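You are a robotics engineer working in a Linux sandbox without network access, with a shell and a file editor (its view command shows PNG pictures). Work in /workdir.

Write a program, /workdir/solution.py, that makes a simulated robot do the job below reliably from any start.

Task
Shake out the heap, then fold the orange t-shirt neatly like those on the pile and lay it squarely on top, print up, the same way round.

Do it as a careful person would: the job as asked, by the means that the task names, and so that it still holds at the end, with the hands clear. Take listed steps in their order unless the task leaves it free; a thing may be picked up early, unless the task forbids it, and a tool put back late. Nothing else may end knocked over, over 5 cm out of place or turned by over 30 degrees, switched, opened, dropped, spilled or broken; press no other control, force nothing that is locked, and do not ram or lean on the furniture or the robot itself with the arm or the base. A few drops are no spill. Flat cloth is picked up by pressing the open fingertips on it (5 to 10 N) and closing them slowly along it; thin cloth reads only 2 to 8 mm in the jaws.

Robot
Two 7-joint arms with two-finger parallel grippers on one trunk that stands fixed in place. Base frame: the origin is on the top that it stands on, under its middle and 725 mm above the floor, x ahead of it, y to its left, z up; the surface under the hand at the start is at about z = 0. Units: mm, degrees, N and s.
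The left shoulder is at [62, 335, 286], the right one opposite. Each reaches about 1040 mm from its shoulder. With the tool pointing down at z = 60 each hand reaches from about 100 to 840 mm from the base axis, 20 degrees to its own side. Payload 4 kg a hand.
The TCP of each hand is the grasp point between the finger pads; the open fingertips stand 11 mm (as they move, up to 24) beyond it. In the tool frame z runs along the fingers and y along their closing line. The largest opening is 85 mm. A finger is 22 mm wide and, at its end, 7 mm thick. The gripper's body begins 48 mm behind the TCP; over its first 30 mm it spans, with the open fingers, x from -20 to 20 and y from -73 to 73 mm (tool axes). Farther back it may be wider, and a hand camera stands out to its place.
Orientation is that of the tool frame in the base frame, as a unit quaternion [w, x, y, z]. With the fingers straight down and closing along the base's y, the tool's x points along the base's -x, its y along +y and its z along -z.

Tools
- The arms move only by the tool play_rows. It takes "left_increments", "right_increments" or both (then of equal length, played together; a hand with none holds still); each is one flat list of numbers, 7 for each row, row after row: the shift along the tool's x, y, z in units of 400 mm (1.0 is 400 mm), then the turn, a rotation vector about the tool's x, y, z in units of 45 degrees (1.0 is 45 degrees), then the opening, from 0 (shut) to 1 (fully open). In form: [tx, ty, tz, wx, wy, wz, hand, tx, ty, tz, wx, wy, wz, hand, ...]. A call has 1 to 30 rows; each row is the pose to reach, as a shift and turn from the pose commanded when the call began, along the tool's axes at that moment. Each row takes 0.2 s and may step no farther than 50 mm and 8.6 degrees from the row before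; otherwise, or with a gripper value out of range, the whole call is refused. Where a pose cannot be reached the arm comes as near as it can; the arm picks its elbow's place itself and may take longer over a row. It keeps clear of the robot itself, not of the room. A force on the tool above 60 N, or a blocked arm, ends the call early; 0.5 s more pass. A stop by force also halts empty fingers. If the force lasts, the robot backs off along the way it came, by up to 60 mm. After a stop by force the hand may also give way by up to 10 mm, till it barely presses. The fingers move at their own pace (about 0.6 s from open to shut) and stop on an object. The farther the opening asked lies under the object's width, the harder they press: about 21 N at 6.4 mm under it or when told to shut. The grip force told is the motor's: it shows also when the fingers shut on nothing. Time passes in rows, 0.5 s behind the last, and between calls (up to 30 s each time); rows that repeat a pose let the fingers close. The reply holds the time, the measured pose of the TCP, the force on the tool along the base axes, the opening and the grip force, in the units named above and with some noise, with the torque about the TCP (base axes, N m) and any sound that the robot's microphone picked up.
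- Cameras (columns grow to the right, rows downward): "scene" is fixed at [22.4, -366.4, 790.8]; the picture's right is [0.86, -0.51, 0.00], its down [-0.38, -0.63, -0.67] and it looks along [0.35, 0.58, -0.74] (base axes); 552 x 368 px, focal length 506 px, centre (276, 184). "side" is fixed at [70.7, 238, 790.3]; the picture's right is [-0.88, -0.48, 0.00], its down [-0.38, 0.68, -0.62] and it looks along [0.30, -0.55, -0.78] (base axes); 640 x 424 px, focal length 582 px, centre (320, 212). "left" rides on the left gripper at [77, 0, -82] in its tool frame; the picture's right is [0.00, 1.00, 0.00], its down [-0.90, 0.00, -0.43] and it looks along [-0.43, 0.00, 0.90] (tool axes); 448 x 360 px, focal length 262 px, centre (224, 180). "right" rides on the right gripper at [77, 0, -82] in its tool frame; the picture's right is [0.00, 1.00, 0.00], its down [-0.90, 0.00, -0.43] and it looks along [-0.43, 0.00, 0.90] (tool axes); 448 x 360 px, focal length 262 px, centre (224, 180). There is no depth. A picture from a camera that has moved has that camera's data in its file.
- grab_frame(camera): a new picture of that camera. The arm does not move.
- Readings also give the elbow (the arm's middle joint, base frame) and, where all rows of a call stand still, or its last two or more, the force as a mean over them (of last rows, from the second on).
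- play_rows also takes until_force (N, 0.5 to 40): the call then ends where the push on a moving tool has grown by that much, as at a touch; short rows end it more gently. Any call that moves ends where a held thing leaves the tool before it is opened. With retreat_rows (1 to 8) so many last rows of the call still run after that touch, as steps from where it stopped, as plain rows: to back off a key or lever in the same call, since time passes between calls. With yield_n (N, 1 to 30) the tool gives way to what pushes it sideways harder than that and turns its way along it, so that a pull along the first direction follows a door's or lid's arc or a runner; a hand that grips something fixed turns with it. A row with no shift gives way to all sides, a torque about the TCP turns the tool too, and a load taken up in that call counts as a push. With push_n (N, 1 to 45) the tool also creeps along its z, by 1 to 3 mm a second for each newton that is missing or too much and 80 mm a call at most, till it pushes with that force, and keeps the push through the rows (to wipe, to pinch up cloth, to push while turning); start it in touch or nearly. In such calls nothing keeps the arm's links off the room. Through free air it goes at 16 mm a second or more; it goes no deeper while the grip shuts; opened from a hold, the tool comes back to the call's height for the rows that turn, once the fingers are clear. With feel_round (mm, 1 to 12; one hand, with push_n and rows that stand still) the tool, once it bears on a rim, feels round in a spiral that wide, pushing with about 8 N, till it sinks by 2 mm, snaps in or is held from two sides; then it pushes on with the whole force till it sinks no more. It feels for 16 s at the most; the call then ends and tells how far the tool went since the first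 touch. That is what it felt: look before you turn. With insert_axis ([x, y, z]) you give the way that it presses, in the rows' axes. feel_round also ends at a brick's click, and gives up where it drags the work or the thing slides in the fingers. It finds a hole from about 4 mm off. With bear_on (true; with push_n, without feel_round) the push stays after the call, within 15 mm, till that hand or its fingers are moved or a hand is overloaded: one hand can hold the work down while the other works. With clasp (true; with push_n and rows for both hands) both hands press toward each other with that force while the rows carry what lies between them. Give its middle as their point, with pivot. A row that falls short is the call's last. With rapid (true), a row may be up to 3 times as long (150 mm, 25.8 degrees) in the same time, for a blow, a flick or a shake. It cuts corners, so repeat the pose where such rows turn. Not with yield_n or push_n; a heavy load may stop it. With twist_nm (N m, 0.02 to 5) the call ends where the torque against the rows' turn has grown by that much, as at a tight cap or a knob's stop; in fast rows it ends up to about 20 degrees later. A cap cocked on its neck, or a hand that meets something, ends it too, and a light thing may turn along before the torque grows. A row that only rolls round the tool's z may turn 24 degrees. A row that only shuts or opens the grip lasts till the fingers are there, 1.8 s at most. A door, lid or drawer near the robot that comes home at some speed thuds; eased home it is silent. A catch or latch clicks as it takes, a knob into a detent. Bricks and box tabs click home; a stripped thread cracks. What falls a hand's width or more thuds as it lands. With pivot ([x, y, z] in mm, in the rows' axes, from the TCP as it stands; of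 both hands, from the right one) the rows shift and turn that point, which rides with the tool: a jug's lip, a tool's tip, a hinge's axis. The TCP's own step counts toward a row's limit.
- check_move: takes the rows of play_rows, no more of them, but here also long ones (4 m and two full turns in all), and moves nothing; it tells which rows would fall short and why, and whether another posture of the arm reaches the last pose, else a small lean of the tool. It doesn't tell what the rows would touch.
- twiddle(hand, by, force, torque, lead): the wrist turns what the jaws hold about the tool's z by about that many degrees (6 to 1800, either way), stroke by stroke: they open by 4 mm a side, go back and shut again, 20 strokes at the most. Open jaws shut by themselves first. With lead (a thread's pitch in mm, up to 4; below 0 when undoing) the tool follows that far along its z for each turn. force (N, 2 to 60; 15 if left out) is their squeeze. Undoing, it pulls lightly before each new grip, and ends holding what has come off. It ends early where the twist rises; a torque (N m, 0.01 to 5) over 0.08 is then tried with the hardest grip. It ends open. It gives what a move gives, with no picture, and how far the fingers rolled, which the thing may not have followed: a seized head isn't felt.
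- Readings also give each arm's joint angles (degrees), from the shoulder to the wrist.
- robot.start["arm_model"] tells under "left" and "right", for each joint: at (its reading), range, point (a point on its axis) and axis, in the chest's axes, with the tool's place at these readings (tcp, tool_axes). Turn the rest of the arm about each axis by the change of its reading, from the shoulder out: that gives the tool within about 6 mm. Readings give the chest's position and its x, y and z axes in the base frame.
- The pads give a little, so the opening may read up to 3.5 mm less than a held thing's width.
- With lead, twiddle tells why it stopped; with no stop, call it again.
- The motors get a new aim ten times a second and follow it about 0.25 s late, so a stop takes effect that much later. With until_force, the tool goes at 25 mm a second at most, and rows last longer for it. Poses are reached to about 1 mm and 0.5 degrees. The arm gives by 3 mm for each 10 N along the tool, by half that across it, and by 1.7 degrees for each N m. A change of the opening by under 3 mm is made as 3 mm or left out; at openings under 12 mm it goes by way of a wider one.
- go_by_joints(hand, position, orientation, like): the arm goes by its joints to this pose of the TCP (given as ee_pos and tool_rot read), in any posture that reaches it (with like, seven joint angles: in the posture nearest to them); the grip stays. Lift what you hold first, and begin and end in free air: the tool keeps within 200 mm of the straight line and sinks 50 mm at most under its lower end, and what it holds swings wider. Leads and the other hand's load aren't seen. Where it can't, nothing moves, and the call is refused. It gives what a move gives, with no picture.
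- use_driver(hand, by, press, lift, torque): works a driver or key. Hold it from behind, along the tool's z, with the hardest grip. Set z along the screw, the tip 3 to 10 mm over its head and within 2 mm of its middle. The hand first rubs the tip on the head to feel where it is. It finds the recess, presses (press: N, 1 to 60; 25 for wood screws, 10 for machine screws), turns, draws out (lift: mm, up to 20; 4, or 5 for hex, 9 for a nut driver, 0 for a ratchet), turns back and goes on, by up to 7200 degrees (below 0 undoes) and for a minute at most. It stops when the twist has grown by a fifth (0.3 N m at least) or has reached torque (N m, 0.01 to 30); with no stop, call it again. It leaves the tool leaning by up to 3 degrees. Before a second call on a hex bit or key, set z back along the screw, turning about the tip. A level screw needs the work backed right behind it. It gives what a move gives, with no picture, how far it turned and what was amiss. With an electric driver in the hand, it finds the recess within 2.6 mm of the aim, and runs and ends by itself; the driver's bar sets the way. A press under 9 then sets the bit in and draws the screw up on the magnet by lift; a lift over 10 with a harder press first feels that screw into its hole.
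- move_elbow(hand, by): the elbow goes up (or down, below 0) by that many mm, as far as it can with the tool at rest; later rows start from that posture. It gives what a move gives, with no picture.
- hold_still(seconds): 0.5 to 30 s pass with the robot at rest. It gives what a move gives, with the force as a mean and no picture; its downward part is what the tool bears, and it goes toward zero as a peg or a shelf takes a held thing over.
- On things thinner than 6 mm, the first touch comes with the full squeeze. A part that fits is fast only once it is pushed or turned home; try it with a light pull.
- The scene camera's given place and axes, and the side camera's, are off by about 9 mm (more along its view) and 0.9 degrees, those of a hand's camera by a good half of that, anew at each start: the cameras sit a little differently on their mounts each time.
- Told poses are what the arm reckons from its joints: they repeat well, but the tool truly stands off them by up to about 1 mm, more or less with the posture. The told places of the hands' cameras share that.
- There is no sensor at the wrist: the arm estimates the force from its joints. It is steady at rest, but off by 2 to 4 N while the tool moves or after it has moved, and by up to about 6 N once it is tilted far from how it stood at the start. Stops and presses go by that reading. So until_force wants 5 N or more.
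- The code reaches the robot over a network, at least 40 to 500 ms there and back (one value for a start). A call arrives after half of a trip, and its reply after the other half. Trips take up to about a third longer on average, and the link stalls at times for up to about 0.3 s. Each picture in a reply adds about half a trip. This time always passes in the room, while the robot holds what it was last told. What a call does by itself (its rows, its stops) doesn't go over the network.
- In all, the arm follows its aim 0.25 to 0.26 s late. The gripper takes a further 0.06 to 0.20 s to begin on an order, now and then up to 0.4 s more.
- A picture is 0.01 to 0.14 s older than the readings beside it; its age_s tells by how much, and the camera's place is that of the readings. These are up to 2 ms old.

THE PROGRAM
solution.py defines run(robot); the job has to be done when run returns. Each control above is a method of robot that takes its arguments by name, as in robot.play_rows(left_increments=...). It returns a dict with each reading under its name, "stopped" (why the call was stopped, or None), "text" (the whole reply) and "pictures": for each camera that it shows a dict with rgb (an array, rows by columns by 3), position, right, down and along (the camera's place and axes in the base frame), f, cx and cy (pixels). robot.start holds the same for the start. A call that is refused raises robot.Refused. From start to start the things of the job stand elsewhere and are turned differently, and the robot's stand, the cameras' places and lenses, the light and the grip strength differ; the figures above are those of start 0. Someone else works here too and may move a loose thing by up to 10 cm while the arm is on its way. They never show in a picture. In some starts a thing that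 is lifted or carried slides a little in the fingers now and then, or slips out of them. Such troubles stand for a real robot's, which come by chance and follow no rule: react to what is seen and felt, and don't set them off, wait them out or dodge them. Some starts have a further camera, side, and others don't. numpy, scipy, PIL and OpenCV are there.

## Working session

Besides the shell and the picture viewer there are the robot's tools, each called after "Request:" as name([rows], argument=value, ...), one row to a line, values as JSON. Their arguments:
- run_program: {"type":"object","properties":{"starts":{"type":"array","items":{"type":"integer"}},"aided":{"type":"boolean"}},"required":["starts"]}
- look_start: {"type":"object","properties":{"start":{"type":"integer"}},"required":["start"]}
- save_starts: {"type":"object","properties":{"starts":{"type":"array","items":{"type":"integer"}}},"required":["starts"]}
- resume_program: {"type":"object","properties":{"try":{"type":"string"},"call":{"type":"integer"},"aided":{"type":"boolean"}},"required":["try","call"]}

Start 0 reads:
time: 0.0
left_ee_pos: [367.4, 83.3, 366.9]
left_tool_rot: [0.0, -0.001, 1.0, 0.0]
left_wrist_force: [0.0, 0.0, 0.0]
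left_torque: [0.0, 0.0, 0.0]
left_grip_width: 85.1
left_finger_force: 0.2
left_joint angles: [24.5, 12.0, -18.0, 82.6, 3.7, 86.0, 137.5]
left_elbow: [140.1, 300.0, 698.0]
right_ee_pos: [447.8, -308.0, 323.7]
right_tool_rot: [0.0, 0.0, 1.0, 0.0]
right_wrist_force: [0.0, 0.0, 0.0]
right_torque: [0.0, 0.0, 0.0]
right_grip_width: 85.1
right_finger_force: 0.1
right_joint angles: [-48.0, 33.3, -85.4, 89.4, 33.2, 87.9, 142.2]
right_elbow: [203.0, -505.0, 641.0]
chest position: [-0.0, -0.0, 285.8]
chest axes: [[1.0, 0.0, 0.0], [0.0, 1.0, 0.0], [0.0, 0.0, 1.0]]
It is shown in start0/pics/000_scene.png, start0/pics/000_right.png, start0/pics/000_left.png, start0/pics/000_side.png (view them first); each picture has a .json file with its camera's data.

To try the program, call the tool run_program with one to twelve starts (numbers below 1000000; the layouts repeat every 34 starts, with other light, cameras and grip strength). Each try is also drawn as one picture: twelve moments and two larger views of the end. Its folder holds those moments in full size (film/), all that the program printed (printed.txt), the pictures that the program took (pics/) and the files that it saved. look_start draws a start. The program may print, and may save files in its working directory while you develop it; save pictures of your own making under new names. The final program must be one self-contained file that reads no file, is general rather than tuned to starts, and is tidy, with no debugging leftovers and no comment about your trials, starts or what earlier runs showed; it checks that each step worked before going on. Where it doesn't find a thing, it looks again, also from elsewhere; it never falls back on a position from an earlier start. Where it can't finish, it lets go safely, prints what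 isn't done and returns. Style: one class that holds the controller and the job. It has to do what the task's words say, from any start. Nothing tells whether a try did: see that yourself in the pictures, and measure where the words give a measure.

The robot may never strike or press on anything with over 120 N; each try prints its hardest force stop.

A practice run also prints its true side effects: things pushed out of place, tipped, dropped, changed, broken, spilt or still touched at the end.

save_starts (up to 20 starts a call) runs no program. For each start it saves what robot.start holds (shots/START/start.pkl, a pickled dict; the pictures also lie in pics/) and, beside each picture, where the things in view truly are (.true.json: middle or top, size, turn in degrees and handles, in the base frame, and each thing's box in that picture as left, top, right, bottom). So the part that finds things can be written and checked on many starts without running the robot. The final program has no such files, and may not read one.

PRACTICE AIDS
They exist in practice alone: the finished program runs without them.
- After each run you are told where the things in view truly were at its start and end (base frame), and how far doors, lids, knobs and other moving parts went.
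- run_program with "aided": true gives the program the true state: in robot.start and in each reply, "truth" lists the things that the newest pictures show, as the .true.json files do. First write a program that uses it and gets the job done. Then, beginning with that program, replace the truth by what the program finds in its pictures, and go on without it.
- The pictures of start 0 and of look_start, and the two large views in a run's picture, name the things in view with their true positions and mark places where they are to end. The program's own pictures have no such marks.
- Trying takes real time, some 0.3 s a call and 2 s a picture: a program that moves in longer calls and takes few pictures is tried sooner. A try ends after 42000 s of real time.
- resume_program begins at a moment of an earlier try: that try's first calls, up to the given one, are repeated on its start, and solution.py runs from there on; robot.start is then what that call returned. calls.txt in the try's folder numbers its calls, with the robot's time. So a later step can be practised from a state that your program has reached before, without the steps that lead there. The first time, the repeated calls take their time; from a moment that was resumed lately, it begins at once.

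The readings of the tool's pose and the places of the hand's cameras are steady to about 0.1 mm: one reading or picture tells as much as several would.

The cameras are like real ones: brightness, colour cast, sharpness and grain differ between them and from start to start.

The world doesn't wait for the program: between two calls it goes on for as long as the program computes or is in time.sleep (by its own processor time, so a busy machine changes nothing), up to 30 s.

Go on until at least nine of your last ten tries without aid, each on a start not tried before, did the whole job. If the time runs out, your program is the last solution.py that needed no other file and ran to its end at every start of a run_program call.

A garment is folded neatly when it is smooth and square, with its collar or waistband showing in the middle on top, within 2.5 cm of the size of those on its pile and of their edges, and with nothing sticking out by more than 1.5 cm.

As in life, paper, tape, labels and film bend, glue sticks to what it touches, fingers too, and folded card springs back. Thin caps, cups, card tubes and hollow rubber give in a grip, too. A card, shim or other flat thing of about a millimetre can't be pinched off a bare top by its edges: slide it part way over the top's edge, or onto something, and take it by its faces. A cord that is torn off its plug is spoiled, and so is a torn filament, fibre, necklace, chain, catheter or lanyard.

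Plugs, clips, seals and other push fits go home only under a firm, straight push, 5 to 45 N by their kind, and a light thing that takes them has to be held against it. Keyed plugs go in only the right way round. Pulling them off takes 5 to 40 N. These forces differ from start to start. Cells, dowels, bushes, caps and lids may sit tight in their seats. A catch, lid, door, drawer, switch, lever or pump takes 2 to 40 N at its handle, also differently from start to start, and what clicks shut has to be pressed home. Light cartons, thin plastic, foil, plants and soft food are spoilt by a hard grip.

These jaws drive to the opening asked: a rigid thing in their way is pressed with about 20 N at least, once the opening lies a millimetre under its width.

```bash
cd /workdir; ls -laR . | head -50; nproc; free -g; python3 -c "import numpy, scipy, cv2, PIL; print(numpy.__version__, scipy.__version__, cv2.__version__, PIL.__version__)"; python3 --version; cat start0/pics/*.json
```

```text
.:
total 16
drwxr-xr-x  4 agent agent 4096 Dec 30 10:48 .
drwxr-xr-x 22 root  root  4096 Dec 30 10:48 ..
drwxr-xr-x  2 agent agent 4096 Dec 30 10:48 pics
drwxr-xr-x  3 agent agent 4096 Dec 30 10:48 start0

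./pics:
total 8
drwxr-xr-x 2 agent agent 4096 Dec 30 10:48 .
drwxr-xr-x 4 agent agent 4096 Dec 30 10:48 ..

./start0:
total 12
drwxr-xr-x 3 agent agent 4096 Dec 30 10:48 .
drwxr-xr-x 4 agent agent 4096 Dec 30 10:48 ..
drwxr-xr-x 2 agent agent 4096 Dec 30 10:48 pics

./start0/pics:
total 1116
drwxr-xr-x 2 agent agent   4096 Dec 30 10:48 .
drwxr-xr-x 3 agent agent   4096 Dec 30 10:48 ..
-rw-r--r-- 1 agent agent    191 Jan  1  1970 000_left.json
-rw-r--r-- 1 agent agent 245053 Jan  1  1970 000_left.png
-rw-r--r-- 1 agent agent    190 Jan  1  1970 000_right.json
-rw-r--r-- 1 agent agent 245414 Jan  1  1970 000_right.png
-rw-r--r-- 1 agent agent    194 Jan  1  1970 000_scene.json
-rw-r--r-- 1 agent agent 274256 Jan  1  1970 000_scene.png
-rw-r--r-- 1 agent agent    195 Jan  1  1970 000_side.json
-rw-r--r-- 1 agent agent 351883 Jan  1  1970 000_side.png
2
               total        used        free      shared  buff/cache   available
Mem:               3           0           3           0           0           3
Swap:              0           0           0
2.3.5 1.16.1 4.12.0 12.3.0
Python 3.13.15
{"position": [291.0, 83.7, 448.7], "right": [-0.0017, 1.0, 0.0001], "down": [0.9029, 0.0015, 0.4298], "along": [0.4298, 0.0008, -0.9029], "f": 262.0, "cx": 224.0, "cy": 180.0, "age_s": 0.092}{"position": [370.2, -307.6, 404.7], "right": [-0.0007, 1.0, 0.0], "down": [0.9026, 0.0005, 0.4303], "along": [0.4303, 0.0003, -0.9026], "f": 262.0, "cx": 224.0, "cy": 180.0, "age_s": 0.104}{"position": [22.4, -366.4, 790.8], "right": [0.8588, -0.5124, 0.0], "down": [-0.3783, -0.634, -0.6745], "along": [0.3456, 0.5792, -0.7383], "f": 505.5, "cx": 276.0, "cy": 184.0, "age_s": 0.094}{"position": [70.7, 238.0, 790.3], "right": [-0.8754, -0.4834, 0.0], "down": [-0.3782, 0.6849, -0.6228], "along": [0.3011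, -0.5452, -0.7824], "f": 582.5, "cx": 320.0, "cy": 212.0, "age_s": 0.103}
```

View /workdir/start0/pics/000_scene.png

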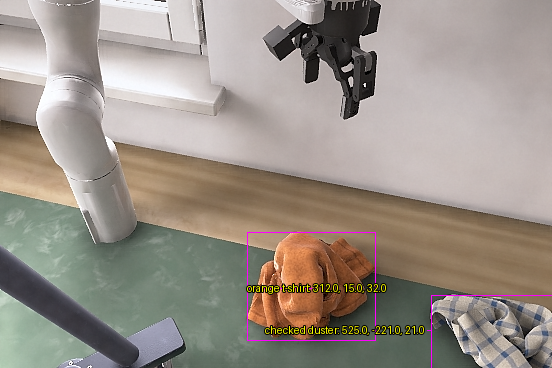

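View /workdir/start0/pics/000_side.png

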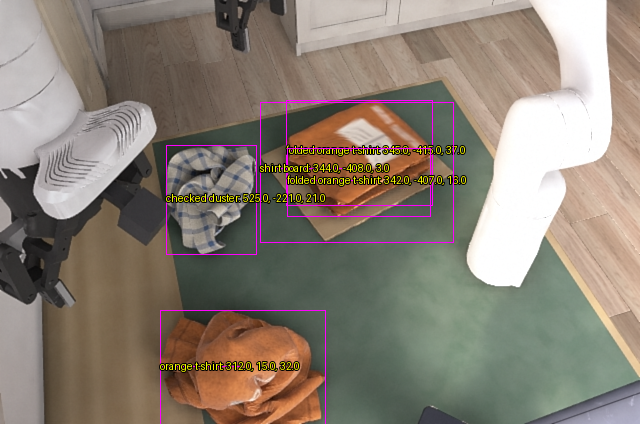

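View /workdir/start0/pics/000_left.png

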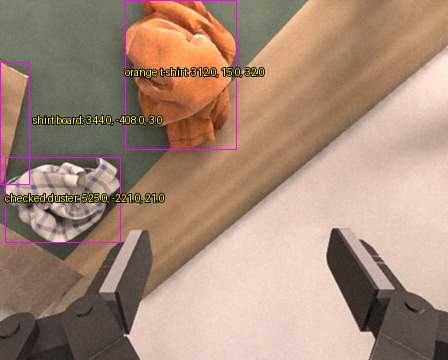

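View /workdir/start0/pics/000_right.png

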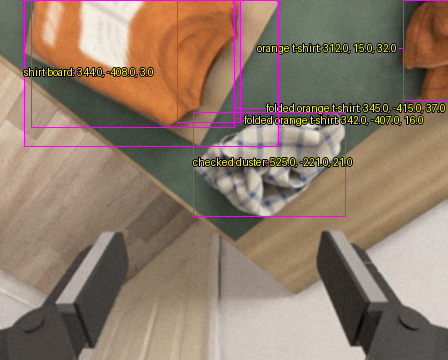

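Request:
save_starts(starts=[0,1,2,3,4,5,6,7,8,9,10,11,12,13,14,15,16])

```text
shots/0: start.pkl, pics/000_scene.true.json, pics/000_right.true.json, pics/000_left.true.json, pics/000_side.true.json
shots/1: start.pkl, pics/000_scene.true.json, pics/000_right.true.json, pics/000_left.true.json, pics/000_side.true.json
shots/2: start.pkl, pics/000_scene.true.json, pics/000_right.true.json, pics/000_left.true.json, pics/000_side.true.json
shots/3: start.pkl, pics/000_scene.true.json, pics/000_right.true.json, pics/000_left.true.json, pics/000_side.true.json
shots/4: start.pkl, pics/000_scene.true.json, pics/000_right.true.json, pics/000_left.true.json, pics/000_side.true.json
shots/5: start.pkl, pics/000_scene.true.json, pics/000_right.true.json, pics/000_left.true.json, pics/000_side.true.json
shots/6: start.pkl, pics/000_scene.true.json, pics/000_right.true.json, pics/000_left.true.json, pics/000_side.true.json
shots/7: start.pkl, pics/000_scene.true.json, pics/000_right.true.json, pics/000_left.true.json, pics/000_side.true.json
shots/8: start.pkl, pics/000_scene.true.json, pics/000_right.true.json, pics/000_left.true.json, pics/000_side.true.json
shots/9: start.pkl, pics/000_scene.true.json, pics/000_right.true.json, pics/000_left.true.json, pics/000_side.true.json
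shots/10: start.pkl, pics/000_scene.true.json, pics/000_right.true.json, pics/000_left.true.json, pics/000_side.true.json
shots/11: start.pkl, pics/000_scene.true.json, pics/000_right.true.json, pics/000_left.true.json, pics/000_side.true.json
shots/12: start.pkl, pics/000_scene.true.json, pics/000_right.true.json, pics/000_left.true.json, pics/000_side.true.json
shots/13: start.pkl, pics/000_scene.true.json, pics/000_right.true.json, pics/000_left.true.json, pics/000_side.true.json
shots/14: start.pkl, pics/000_scene.true.json, pics/000_right.true.json, pics/000_left.true.json, pics/000_side.true.json
shots/15: start.pkl, pics/000_scene.true.json, pics/000_right.true.json, pics/000_left.true.json, pics/000_side.true.json
shots/16: start.pkl, pics/000_scene.true.json, pics/000_right.true.json, pics/000_left.true.json, pics/000_side.true.json
```

Request:
look_start(start=1)

```text
time: 0.0
left_ee_pos: [455.9, -60.1, 372.5]
left_tool_rot: [0.0, -0.001, 1.0, 0.0]
left_wrist_force: [0.0, 0.0, 0.0]
left_torque: [0.0, 0.0, 0.0]
left_grip_width: 85.1
left_finger_force: 0.1
left_joint angles: [47.0, 35.8, 6.4, 44.2, -3.8, 100.2, 137.5]
left_elbow: [232.0, 153.9, 626.7]
right_ee_pos: [414.6, -627.9, 267.1]
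right_tool_rot: [0.0, -0.001, 1.0, 0.0]
right_wrist_force: [0.0, 0.0, 0.0]
right_torque: [0.0, 0.0, 0.0]
right_grip_width: 85.1
right_finger_force: 0.0
right_joint angles: [-32.2, 22.9, 11.9, 85.3, -4.8, 72.3, -135.3]
right_elbow: [196.9, -421.9, 673.0]
chest position: [0.1, -0.1, 285.8]
chest axes: [[1.0, 0.0004, 0.0], [-0.0004, 1.0, 0.0], [0.0, 0.0, 1.0]]
pictures: runs/002_start1/pics/000_scene.png, runs/002_start1/pics/000_right.png, runs/002_start1/pics/000_left.png, runs/002_start1/pics/000_side.png
```

```bash
cd /workdir; ls; ls shots/0 shots/0/pics; cat shots/0/pics/000_side.true.json; echo; python3 -c "
import pickle
d=pickle.load(open('shots/0/start.pkl','rb'))
for k,v in d.items():
    if k!='pictures': print(k, v)
print({k:list(v) for k,v in d['pictures'].items()})
"
```

```text
pics
runs
shots
start0
shots/0:
pics
start.pkl

shots/0/pics:
000_left.json
000_left.png
000_left.true.json
000_right.json
000_right.png
000_right.true.json
000_scene.json
000_scene.png
000_scene.true.json
000_side.json
000_side.png
000_side.true.json
{"time_s": 0.0, "things": [{"name": "orange t-shirt", "centre": [312.0, 15.0, 32.0], "corners": [[212.0, -36.0, 4.0], [436.0, -16.0, 8.0], [407.0, 69.0, 2.0], [190.0, 17.0, 3.0]], "top_z": 111.0, "own_corners": [[269.0, -52.0, 1.0], [306.0, 12.0, 1.0], [421.0, -4.0, 1.0], [218.0, 16.0, 1.0]], "lies_open": 0.21, "neck": [380.0, 69.0, 5.0], "box": [160, 310, 325, 424]}, {"name": "folded orange t-shirt", "centre": [345.0, -415.0, 37.0], "size": [189.0, 229.0, 21.0], "yaw": -29.0, "tilt": 0, "foot_top_z": [27.0, 48.0], "box": [286, 100, 432, 205]}, {"name": "checked duster", "centre": [525.0, -221.0, 21.0], "corners": [[542.0, -359.0, 1.0], [615.0, -265.0, 10.0], [513.0, -124.0, 4.0], [453.0, -147.0, 14.0]], "top_z": 56.0, "own_corners":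 [[520.0, -249.0, 1.0], [482.0, -140.0, 1.0], [514.0, -173.0, 44.0], [542.0, -359.0, 1.0]], "lies_open": 0.21, "box": [166, 145, 256, 254]}, {"name": "folded orange t-shirt", "centre": [342.0, -407.0, 16.0], "size": [189.0, 229.0, 21.0], "yaw": -31.0, "tilt": 0, "foot_top_z": [6.0, 27.0], "box": [287, 148, 430, 216]}, {"name": "shirt board", "centre": [344.0, -408.0, 3.0], "size": [220.0, 270.0, 6.0], "yaw": -30.0, "tilt": 0, "foot_top_z": [0.0, 6.0], "box": [260, 102, 453, 242]}]}
stopped None
text time: 0.0
left_ee_pos: [367.4, 83.3, 366.9]
left_tool_rot: [0.0, -0.001, 1.0, 0.0]
left_wrist_force: [0.0, 0.0, 0.0]
left_torque: [0.0, 0.0, 0.0]
left_grip_width: 85.1
left_finger_force: 0.2
left_joint angles: [24.5, 12.0, -18.0, 82.6, 3.7, 86.0, 137.5]
left_elbow: [140.1, 300.0, 698.0]
right_ee_pos: [447.8, -308.0, 323.7]
right_tool_rot: [0.0, 0.0, 1.0, 0.0]
right_wrist_force: [0.0, 0.0, 0.0]
right_torque: [0.0, 0.0, 0.0]
right_grip_width: 85.1
right_finger_force: 0.1
right_joint angles: [-48.0, 33.3, -85.4, 89.4, 33.2, 87.9, 142.2]
right_elbow: [203.0, -505.0, 641.0]
chest position: [-0.0, -0.0, 285.8]
chest axes: [[1.0, 0.0, 0.0], [0.0, 1.0, 0.0], [0.0, 0.0, 1.0]]
time 0.0
left_ee_pos [367.4, 83.3, 366.9]
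left_tool_rot [0.0, -0.001, 1.0, 0.0]
left_wrist_force [0.0, 0.0, 0.0]
left_torque [0.0, 0.0, 0.0]
left_grip_width 85.1
left_finger_force 0.2
left_joint angles [24.5, 12.0, -18.0, 82.6, 3.7, 86.0, 137.5]
left_elbow [140.1, 300.0, 698.0]
right_ee_pos [447.8, -308.0, 323.7]
right_tool_rot [0.0, 0.0, 1.0, 0.0]
right_wrist_force [0.0, 0.0, 0.0]
right_torque [0.0, 0.0, 0.0]
right_grip_width 85.1
right_finger_force 0.1
right_joint angles [-48.0, 33.3, -85.4, 89.4, 33.2, 87.9, 142.2]
right_elbow [203.0, -505.0, 641.0]
chest position [-0.0, -0.0, 285.8]
chest axes [[1.0, 0.0, 0.0], [0.0, 1.0, 0.0], [0.0, 0.0, 1.0]]
arm_model {'left': {'at': [24.53, 12.0, -18.03, 82.55, 3.71, 86.03, 137.5], 'range': [[-175.0, 175.0], [-126.0, 126.0], [-175.0, 175.0], [2.0, 145.0], [-175.0, 175.0], [-117.0, 117.0], [-175.0, 175.0]], 'point': [[60.0, 330.0, -128.3], [62.2, 334.9, 0.0], [104.7, 322.5, 205.8], [140.2, 299.7, 412.0], [289.4, 154.6, 398.0], [367.2, 83.2, 390.6], [367.1, 83.1, 223.2]], 'axis': [[0.0, 0.0, -1.0], [0.4152, 0.9097, 0.0], [0.1892, -0.0863, 0.9781], [0.6702, 0.7394, -0.0644], [0.7362, -0.6733, -0.0693], [0.6749, 0.7379, 0.0001], [0.0001, 0.0001, -1.0]], 'slides': [False, False, False, False, False, False, False], 'tcp': [367.1, 83.1, 81.1], 'tool_axes': [[-1.0, -0.001, -0.0001], [-0.001, 1.0, 0.0001], [0.0001, 0.0001, -1.0]]}, 'right': {'at': [-47.99, 33.3, -85.38, 89.38, 33.21, 87.94, 142.18], 'range': [[-175.0, 175.0], [-126.0, 126.0], [-175.0, 175.0], [2.0, 145.0], [-175.0, 175.0], [-117.0, 117.0], [-175.0, 175.0]], 'point': [[60.0, -330.0, -128.3], [56.0, -333.6, 0.0], [128.6, -423.7, 175.9], [202.7, -505.2, 355.2], [364.1, -373.2, 351.4], [447.6, -308.2, 347.7], [447.6, -308.0, 180.2]], 'axis': [[0.0, 0.0, 1.0], [0.743, 0.6692, 0.0], [-0.3674, 0.4079, -0.8359], [-0.4978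, 0.6729, 0.5472], [-0.7896, -0.6126, 0.0351], [-0.613, 0.7901, -0.0003], [-0.0008, -0.0003, 1.0]], 'slides': [False, False, False, False, False, False, False], 'tcp': [447.8, -307.9, 38.2], 'tool_axes': [[-1.0, 0.0002, -0.0008], [0.0002, 1.0, 0.0003], [0.0008, 0.0003, -1.0]]}}
{'scene': ['position', 'right', 'down', 'along', 'f', 'cx', 'cy', 'age_s', 'rgb'], 'right': ['position', 'right', 'down', 'along', 'f', 'cx', 'cy', 'age_s', 'rgb'], 'left': ['position', 'right', 'down', 'along', 'f', 'cx', 'cy', 'age_s', 'rgb'], 'side': ['position', 'right', 'down', 'along', 'f', 'cx', 'cy', 'age_s', 'rgb']}
```

Request:
save_starts(starts=[17,18,19,20,21,22,23,24,25,26,27,28,29,30,31,32,33])

```text
shots/17: start.pkl, pics/000_scene.true.json, pics/000_right.true.json, pics/000_left.true.json, pics/000_side.true.json
shots/18: start.pkl, pics/000_scene.true.json, pics/000_right.true.json, pics/000_left.true.json, pics/000_side.true.json
shots/19: start.pkl, pics/000_scene.true.json, pics/000_right.true.json, pics/000_left.true.json, pics/000_side.true.json
shots/20: start.pkl, pics/000_scene.true.json, pics/000_right.true.json, pics/000_left.true.json, pics/000_side.true.json
shots/21: start.pkl, pics/000_scene.true.json, pics/000_right.true.json, pics/000_left.true.json, pics/000_side.true.json
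shots/22: start.pkl, pics/000_scene.true.json, pics/000_right.true.json, pics/000_left.true.json, pics/000_side.true.json
shots/23: start.pkl, pics/000_scene.true.json, pics/000_right.true.json, pics/000_left.true.json, pics/000_side.true.json
shots/24: start.pkl, pics/000_scene.true.json, pics/000_right.true.json, pics/000_left.true.json, pics/000_side.true.json
shots/25: start.pkl, pics/000_scene.true.json, pics/000_right.true.json, pics/000_left.true.json, pics/000_side.true.json
shots/26: start.pkl, pics/000_scene.true.json, pics/000_right.true.json, pics/000_left.true.json, pics/000_side.true.json
shots/27: start.pkl, pics/000_scene.true.json, pics/000_right.true.json, pics/000_left.true.json, pics/000_side.true.json
shots/28: start.pkl, pics/000_scene.true.json, pics/000_right.true.json, pics/000_left.true.json, pics/000_side.true.json
shots/29: start.pkl, pics/000_scene.true.json, pics/000_right.true.json, pics/000_left.true.json, pics/000_side.true.json
shots/30: start.pkl, pics/000_scene.true.json, pics/000_right.true.json, pics/000_left.true.json, pics/000_side.true.json
shots/31: start.pkl, pics/000_scene.true.json, pics/000_right.true.json, pics/000_left.true.json, pics/000_side.true.json
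shots/32: start.pkl, pics/000_scene.true.json, pics/000_right.true.json, pics/000_left.true.json, pics/000_side.true.json
shots/33: start.pkl, pics/000_scene.true.json, pics/000_right.true.json, pics/000_left.true.json, pics/000_side.true.json
```

```bash
cd /workdir; mkdir -p dev; cat > dev/list.py <<'E'
import json,glob,pickle
for s in range(34):
    th={}
    for f in glob.glob(f'shots/{s}/pics/*.true.json'):
        for t in json.load(open(f))['things']:
            th[(t['name'],tuple(t['centre']))]=t
    d=pickle.load(open(f'shots/{s}/start.pkl','rb'))
    print(s, list(d['pictures']), 'L',d['left_ee_pos'],'R',d['right_ee_pos'], d['chest position'])
    for k,t in sorted(th.items()):
        print('    ',t['name'],t['centre'],t.get('size',''),t.get('yaw',''),t.get('top_z',''),t.get('lies_open',''))
E
python3 dev/list.py
cat > dev/mont.py <<'E'
import pickle,numpy as np,cv2
for cam,n in (('scene',0),('side',0)):
  for g in range(3):
    ims=[]
    for s in range(g*12,g*12+12):
        if s<34:
            d=pickle.load(open(f'shots/{s}/start.pkl','rb'))
            im=d['pictures'][cam]['rgb'] if cam in d['pictures'] else np.zeros((10,10,3),np.uint8)
        else: im=np.zeros((10,10,3),np.uint8)
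        im=cv2.resize(im,(480,320)); cv2.putText(im,str(s),(5,25),0,0.9,(255,0,0),2); ims.append(im)
    M=np.vstack([np.hstack(ims[i*4:i*4+4]) for i in range(3)])
    cv2.imwrite(f'dev/m_{cam}{g}.jpg',M[...,::-1])
E
python3 dev/mont.py
```

```text
0 ['scene', 'right', 'left', 'side'] L [367.4, 83.3, 366.9] R [447.8, -308.0, 323.7] [-0.0, -0.0, 285.8]
     checked duster [525.0, -221.0, 21.0]   56.0 0.21
     folded orange t-shirt [342.0, -407.0, 16.0] [189.0, 229.0, 21.0] -31.0  
     folded orange t-shirt [345.0, -415.0, 37.0] [189.0, 229.0, 21.0] -29.0  
     orange t-shirt [312.0, 15.0, 32.0]   111.0 0.21
     shirt board [344.0, -408.0, 3.0] [220.0, 270.0, 6.0] -30.0  
1 ['scene', 'right', 'left', 'side'] L [455.9, -60.1, 372.5] R [414.6, -627.9, 267.1] [0.1, -0.1, 285.8]
     checked duster [415.0, -577.0, 21.0]   56.0 0.21
     folded orange t-shirt [151.0, -534.0, 37.0] [189.0, 229.0, 21.0] -94.0  
     folded orange t-shirt [157.0, -528.0, 16.0] [189.0, 229.0, 21.0] -96.0  
     orange t-shirt [447.0, -297.0, 32.0]   111.0 0.21
     shirt board [157.0, -530.0, 3.0] [220.0, 270.0, 6.0] -95.0  
2 ['scene', 'right', 'left', 'side'] L [429.9, 162.0, 344.9] R [402.0, -223.1, 360.1] [-0.0, 0.0, 285.8]
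     checked duster [525.0, -221.0, 21.0]   56.0 0.21
     folded orange t-shirt [341.0, -403.0, 16.0] [189.0, 229.0, 21.0] -45.0  
     folded orange t-shirt [342.0, -412.0, 37.0] [189.0, 229.0, 21.0] -42.0  
     orange t-shirt [347.0, 11.0, 32.0]   111.0 0.21
     shirt board [342.0, -405.0, 3.0] [220.0, 270.0, 6.0] -43.0  
3 ['scene', 'right', 'left', 'side'] L [460.1, -13.4, 371.9] R [377.3, -500.7, 371.9] [-0.0, 0.0, 285.7]
     checked duster [415.0, -577.0, 21.0]   56.0 0.21
     folded orange t-shirt [109.0, -512.0, 37.0] [189.0, 229.0, 21.0] -92.0  
     folded orange t-shirt [115.0, -506.0, 16.0] [189.0, 229.0, 21.0] -95.0  
     orange t-shirt [412.0, -300.0, 32.0]   111.0 0.2
4 ['scene', 'right', 'left', 'side'] L [536.7, 83.8, 316.5] R [359.0, -287.0, 345.6] [0.0, 0.0, 285.8]
     folded orange t-shirt [458.0, -536.0, 37.0] [189.0, 229.0, 21.0] -75.0  
     folded orange t-shirt [462.0, -528.0, 16.0] [189.0, 229.0, 21.0] -78.0  
     orange t-shirt [469.0, -149.0, 32.0]   111.0 0.2
     shirt board [462.0, -530.0, 3.0] [220.0, 270.0, 6.0] -76.0  
5 ['scene', 'right', 'left', 'side'] L [416.4, 195.0, 300.2] R [491.1, -233.5, 295.3] [-0.0, 0.1, 285.7]
     checked duster [465.0, -227.0, 21.0]   56.0 0.21
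     folded orange t-shirt [222.0, -163.0, 37.0] [189.0, 229.0, 21.0] -92.0  
     folded orange t-shirt [228.0, -157.0, 16.0] [189.0, 229.0, 21.0] -95.0  
     orange t-shirt [463.0, 46.0, 32.0]   111.0 0.2
     shirt board [227.0, -159.0, 3.0] [220.0, 270.0, 6.0] -93.0  
6 ['scene', 'right', 'left', 'side'] L [457.6, 48.8, 372.9] R [367.2, -276.9, 350.7] [0.0, 0.1, 285.9]
     folded orange t-shirt [550.0, -541.0, 37.0] [189.0, 229.0, 21.0] -46.0  
     orange t-shirt [468.0, -173.0, 32.0]   111.0 0.21
7 ['scene', 'right', 'left', 'side'] L [396.9, 233.2, 317.3] R [440.1, -133.2, 278.1] [0.1, 0.0, 285.7]
     checked duster [465.0, -227.0, 21.0]   56.0 0.21
     folded orange t-shirt [219.0, -165.0, 37.0] [189.0, 229.0, 21.0] -87.0  
     folded orange t-shirt [224.0, -158.0, 16.0] [189.0, 229.0, 21.0] -90.0  
     orange t-shirt [490.0, 60.0, 32.0]   111.0 0.2
     shirt board [224.0, -160.0, 3.0] [220.0, 270.0, 6.0] -88.0  
8 ['scene', 'right', 'left', 'side'] L [457.3, 46.3, 362.1] R [451.6, -434.6, 344.0] [-0.2, -0.1, 286.0]
     checked duster [560.0, -327.0, 21.0]   56.0 0.21
     folded orange t-shirt [379.0, -500.0, 16.0] [189.0, 229.0, 21.0] -36.0  
     folded orange t-shirt [381.0, -508.0, 37.0] [189.0, 229.0, 21.0] -33.0  
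     orange t-shirt [366.0, -97.0, 32.0]   111.0 0.21
     shirt board [380.0, -501.0, 3.0] [220.0, 270.0, 6.0] -34.0  
9 ['scene', 'right', 'left', 'side'] L [458.8, -28.6, 372.0] R [474.5, -437.2, 348.3] [0.1, 0.0, 285.8]
     checked duster [560.0, -327.0, 21.0]   56.0 0.21
     folded orange t-shirt [325.0, -566.0, 37.0] [189.0, 229.0, 21.0] -66.0  
     folded orange t-shirt [328.0, -558.0, 16.0] [189.0, 229.0, 21.0] -69.0  
     orange t-shirt [382.0, -112.0, 32.0]   111.0 0.2
     shirt board [328.0, -560.0, 3.0] [220.0, 270.0, 6.0] -68.0  
10 ['scene', 'right', 'left', 'side'] L [427.8, 167.4, 271.9] R [488.6, -238.1, 265.6] [0.1, -0.2, 286.0]
     checked duster [560.0, -186.0, 21.0]   56.0 0.21
     folded orange t-shirt [396.0, -354.0, 16.0] [189.0, 229.0, 21.0] -44.0  
     folded orange t-shirt [397.0, -362.0, 37.0] [189.0, 229.0, 21.0] -42.0  
     orange t-shirt [396.0, 70.0, 32.0]   111.0 0.2
     shirt board [397.0, -355.0, 3.0] [220.0, 270.0, 6.0] -43.0  
11 ['scene', 'right', 'left', 'side'] L [427.7, 168.8, 283.2] R [406.3, -215.7, 356.2] [-0.1, 0.2, 285.8]
     checked duster [595.0, -221.0, 21.0]   56.0 0.21
     folded orange t-shirt [362.0, -443.0, 16.0] [189.0, 229.0, 21.0] -21.0  
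     folded orange t-shirt [366.0, -450.0, 37.0] [189.0, 229.0, 21.0] -19.0  
     orange t-shirt [432.0, 7.0, 32.0]   111.0 0.21
     shirt board [364.0, -444.0, 3.0] [220.0, 270.0, 6.0] -20.0  
12 ['scene', 'right', 'left', 'side'] L [434.2, 150.0, 339.5] R [499.8, -372.7, 306.8] [-0.1, -0.0, 285.9]
     checked duster [631.0, -256.0, 21.0]   56.0 0.21
     folded orange t-shirt [450.0, -476.0, 16.0] [189.0, 229.0, 21.0] -35.0  
     folded orange t-shirt [453.0, -484.0, 37.0] [189.0, 229.0, 21.0] -32.0  
     orange t-shirt [460.0, -55.0, 32.0]   111.0 0.21
     shirt board [451.0, -477.0, 3.0] [220.0, 270.0, 6.0] -34.0  
13 ['scene', 'right', 'left', 'side'] L [543.5, -4.9, 293.3] R [436.4, -450.2, 360.6] [-0.1, 0.0, 285.8]
     checked duster [465.0, -627.0, 21.0]   56.0 0.21
     folded orange t-shirt [204.0, -618.0, 37.0] [189.0, 229.0, 21.0] -91.0  
     folded orange t-shirt [210.0, -612.0, 16.0] [189.0, 229.0, 21.0] -94.0  
     orange t-shirt [502.0, -340.0, 32.0]   111.0 0.2
14 ['scene', 'right', 'left', 'side'] L [455.9, 60.9, 372.4] R [360.7, -284.5, 364.3] [-0.0, 0.0, 285.9]
     checked duster [560.0, -256.0, 21.0]   56.0 0.21
     folded orange t-shirt [311.0, -434.0, 16.0] [189.0, 229.0, 21.0] -39.0  
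     folded orange t-shirt [312.0, -442.0, 37.0] [189.0, 229.0, 21.0] -37.0  
     orange t-shirt [380.0, -4.0, 32.0]   111.0 0.21
     shirt board [312.0, -435.0, 3.0] [220.0, 270.0, 6.0] -38.0  
15 ['scene', 'right', 'left', 'side'] L [456.5, -54.8, 372.5] R [438.4, -594.1, 332.4] [-0.1, -0.1, 285.9]
     checked duster [465.0, -627.0, 21.0]   56.0 0.21
     folded orange t-shirt [164.0, -629.0, 37.0] [189.0, 229.0, 21.0] -71.0  
     folded orange t-shirt [167.0, -621.0, 16.0] [189.0, 229.0, 21.0] -73.0  
     orange t-shirt [433.0, -343.0, 32.0]   111.0 0.2
     shirt board [168.0, -622.0, 3.0] [220.0, 270.0, 6.0] -72.0  
16 ['scene', 'right', 'left', 'side'] L [423.0, 179.8, 270.9] R [419.1, -188.3, 343.6] [0.2, 0.1, 286.0]
     checked duster [560.0, -186.0, 21.0]   56.0 0.21
     folded orange t-shirt [381.0, -420.0, 16.0] [189.0, 229.0, 21.0] -42.0  
     folded orange t-shirt [382.0, -428.0, 37.0] [189.0, 229.0, 21.0] -39.0  
     orange t-shirt [395.0, 53.0, 32.0]   111.0 0.21
     shirt board [382.0, -421.0, 3.0] [220.0, 270.0, 6.0] -40.0  
17 ['scene', 'right', 'left', 'side'] L [537.2, 83.2, 323.9] R [372.1, -269.6, 323.5] [0.1, -0.1, 285.8]
     checked duster [701.0, -327.0, 21.0]   56.0 0.21
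     folded orange t-shirt [448.0, -517.0, 16.0] [189.0, 229.0, 21.0] -24.0  
     folded orange t-shirt [451.0, -524.0, 37.0] [189.0, 229.0, 21.0] -22.0  
     orange t-shirt [553.0, -94.0, 32.0]   111.0 0.21
     shirt board [449.0, -518.0, 3.0] [220.0, 270.0, 6.0] -23.0  
18 ['scene', 'right', 'left', 'side'] L [448.7, 102.4, 292.7] R [500.7, -289.7, 280.7] [-0.0, 0.3, 285.9]
     checked duster [631.0, -256.0, 21.0]   56.0 0.21
     folded orange t-shirt [372.0, -420.0, 37.0] [189.0, 229.0, 21.0] -54.0  
     folded orange t-shirt [373.0, -412.0, 16.0] [189.0, 229.0, 21.0] -57.0  
     orange t-shirt [404.0, -52.0, 32.0]   111.0 0.21
     shirt board [373.0, -413.0, 3.0] [220.0, 270.0, 6.0] -55.0  
19 ['scene', 'right', 'left', 'side'] L [442.0, 125.5, 314.8] R [382.3, -254.5, 364.5] [-0.1, -0.1, 285.8]
     checked duster [560.0, -256.0, 21.0]   56.0 0.21
     folded orange t-shirt [301.0, -414.0, 37.0] [189.0, 229.0, 21.0] -50.0  
     folded orange t-shirt [301.0, -405.0, 16.0] [189.0, 229.0, 21.0] -53.0  
     orange t-shirt [340.0, -31.0, 32.0]   111.0 0.21
     shirt board [302.0, -407.0, 3.0] [220.0, 270.0, 6.0] -51.0  
20 ['scene', 'right', 'left', 'side'] L [442.1, 126.8, 278.0] R [470.5, -271.5, 338.6] [0.0, 0.1, 285.8]
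     checked duster [595.0, -221.0, 21.0]   56.0 0.21
     folded orange t-shirt [408.0, -418.0, 16.0] [189.0, 229.0, 21.0] -27.0  
     folded orange t-shirt [411.0, -425.0, 37.0] [189.0, 229.0, 21.0] -24.0  
     orange t-shirt [430.0, 25.0, 32.0]   111.0 0.21
     shirt board [409.0, -419.0, 3.0] [220.0, 270.0, 6.0] -25.0  
21 ['scene', 'right', 'left', 'side'] L [373.6, -42.6, 242.3] R [402.8, -523.1, 338.1] [-0.2, 0.1, 285.9]
     checked duster [215.0, -627.0, 21.0]   56.0 0.21
     orange t-shirt [281.0, -370.0, 32.0]   111.0 0.21
22 ['scene', 'right', 'left', 'side'] L [458.7, -20.6, 372.2] R [407.6, -565.2, 302.6] [0.1, -0.1, 286.0]
     checked duster [415.0, -577.0, 21.0]   56.0 0.21
     folded orange t-shirt [164.0, -572.0, 37.0] [189.0, 229.0, 21.0] -92.0  
     folded orange t-shirt [170.0, -566.0, 16.0] [189.0, 229.0, 21.0] -94.0  
     orange t-shirt [375.0, -278.0, 32.0]   111.0 0.2
     shirt board [169.0, -567.0, 3.0] [220.0, 270.0, 6.0] -93.0  
23 ['scene', 'right', 'left', 'side'] L [368.9, -73.2, 371.7] R [304.7, -344.5, 325.4] [-0.2, 0.3, 285.7]
     checked duster [165.0, -527.0, 21.0]   56.0 0.21
     orange t-shirt [182.0, -216.0, 32.0]   111.0 0.2
24 ['scene', 'right', 'left', 'side'] L [361.8, 101.9, 343.2] R [495.5, -301.4, 274.4] [0.1, -0.1, 285.7]
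     checked duster [560.0, -256.0, 21.0]   56.0 0.21
     folded orange t-shirt [309.0, -433.0, 37.0] [189.0, 229.0, 21.0] -42.0  
     folded orange t-shirt [309.0, -425.0, 16.0] [189.0, 229.0, 21.0] -45.0  
     orange t-shirt [362.0, -20.0, 32.0]   111.0 0.2
     shirt board [310.0, -426.0, 3.0] [220.0, 270.0, 6.0] -43.0  
25 ['scene', 'right', 'left', 'side'] L [441.4, 129.8, 345.2] R [452.2, -303.2, 322.4] [-0.1, 0.1, 285.8]
     checked duster [560.0, -256.0, 21.0]   56.0 0.21
     folded orange t-shirt [313.0, -450.0, 16.0] [189.0, 229.0, 21.0] -25.0  
     folded orange t-shirt [316.0, -458.0, 37.0] [189.0, 229.0, 21.0] -23.0  
     orange t-shirt [415.0, -12.0, 32.0]   111.0 0.2
     shirt board [314.0, -451.0, 3.0] [220.0, 270.0, 6.0] -24.0  
26 ['scene', 'right', 'left', 'side'] L [449.6, 96.5, 313.5] R [408.2, -210.5, 343.1] [-0.1, 0.1, 285.8]
     checked duster [631.0, -256.0, 21.0]   56.0 0.21
     folded orange t-shirt [357.0, -428.0, 16.0] [189.0, 229.0, 21.0] -35.0  
     folded orange t-shirt [359.0, -436.0, 37.0] [189.0, 229.0, 21.0] -32.0  
     orange t-shirt [462.0, -28.0, 32.0]   111.0 0.21
     shirt board [358.0, -429.0, 3.0] [220.0, 270.0, 6.0] -33.0  
27 ['scene', 'right', 'left', 'side'] L [442.4, 127.3, 326.8] R [462.2, -286.0, 348.8] [0.0, -0.0, 285.6]
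     checked duster [631.0, -256.0, 21.0]   56.0 0.21
     folded orange t-shirt [377.0, -435.0, 16.0] [189.0, 229.0, 21.0] -23.0  
     folded orange t-shirt [381.0, -443.0, 37.0] [189.0, 229.0, 21.0] -21.0  
     orange t-shirt [417.0, -73.0, 32.0]   111.0 0.2
     shirt board [379.0, -436.0, 3.0] [220.0, 270.0, 6.0] -22.0  
28 ['scene', 'right', 'left', 'side'] L [450.0, 93.9, 303.9] R [457.2, -293.8, 291.2] [-0.0, -0.0, 285.6]
     checked duster [595.0, -221.0, 21.0]   56.0 0.21
     folded orange t-shirt [340.0, -402.0, 16.0] [189.0, 229.0, 21.0] -37.0  
     folded orange t-shirt [342.0, -410.0, 37.0] [189.0, 229.0, 21.0] -35.0  
     orange t-shirt [425.0, 36.0, 32.0]   111.0 0.2
     shirt board [341.0, -403.0, 3.0] [220.0, 270.0, 6.0] -36.0  
29 ['scene', 'right', 'left', 'side'] L [437.6, 141.0, 283.1] R [501.9, -207.1, 278.0] [-0.1, -0.1, 285.9]
     checked duster [560.0, -186.0, 21.0]   56.0 0.21
     folded orange t-shirt [372.0, -412.0, 16.0] [189.0, 229.0, 21.0] -45.0  
     folded orange t-shirt [373.0, -421.0, 37.0] [189.0, 229.0, 21.0] -43.0  
     orange t-shirt [373.0, 57.0, 32.0]   111.0 0.21
     shirt board [373.0, -414.0, 3.0] [220.0, 270.0, 6.0] -44.0  
30 ['scene', 'right', 'left', 'side'] L [441.8, 128.8, 288.1] R [512.2, -389.4, 333.1] [0.1, 0.0, 285.8]
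     checked duster [631.0, -256.0, 21.0]   56.0 0.21
     folded orange t-shirt [431.0, -423.0, 16.0] [189.0, 229.0, 21.0] -29.0  
     folded orange t-shirt [434.0, -431.0, 37.0] [189.0, 229.0, 21.0] -26.0  
     orange t-shirt [468.0, -51.0, 32.0]   111.0 0.2
     shirt board [432.0, -424.0, 3.0] [220.0, 270.0, 6.0] -27.0  
31 ['scene', 'right', 'left', 'side'] L [443.4, 122.5, 331.9] R [475.6, -264.6, 299.1] [-0.0, -0.0, 285.9]
     checked duster [631.0, -256.0, 21.0]   56.0 0.21
     folded orange t-shirt [409.0, -448.0, 37.0] [189.0, 229.0, 21.0] -73.0  
     folded orange t-shirt [412.0, -441.0, 16.0] [189.0, 229.0, 21.0] -75.0  
     orange t-shirt [388.0, -47.0, 32.0]   111.0 0.2
     shirt board [412.0, -442.0, 3.0] [220.0, 270.0, 6.0] -74.0  
32 ['scene', 'right', 'left', 'side'] L [427.3, 170.1, 280.2] R [415.9, -197.5, 337.2] [0.2, -0.0, 285.8]
     checked duster [489.0, -186.0, 21.0]   56.0 0.21
     folded orange t-shirt [348.0, -373.0, 16.0] [189.0, 229.0, 21.0] -43.0  
     folded orange t-shirt [349.0, -381.0, 37.0] [189.0, 229.0, 21.0] -41.0  
     orange t-shirt [263.0, 31.0, 32.0]   111.0 0.21
     shirt board [349.0, -374.0, 3.0] [220.0, 270.0, 6.0] -42.0  
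33 ['scene', 'right', 'left', 'side'] L [440.1, 133.1, 313.6] R [394.3, -237.1, 367.9] [0.1, 0.0, 285.8]
     checked duster [631.0, -256.0, 21.0]   56.0 0.21
     folded orange t-shirt [391.0, -408.0, 37.0] [189.0, 229.0, 21.0] -59.0  
     folded orange t-shirt [392.0, -400.0, 16.0] [189.0, 229.0, 21.0] -61.0  
     orange t-shirt [489.0, -24.0, 32.0]   111.0 0.2
     shirt board [393.0, -401.0, 3.0] [220.0, 270.0, 6.0] -60.0  
```

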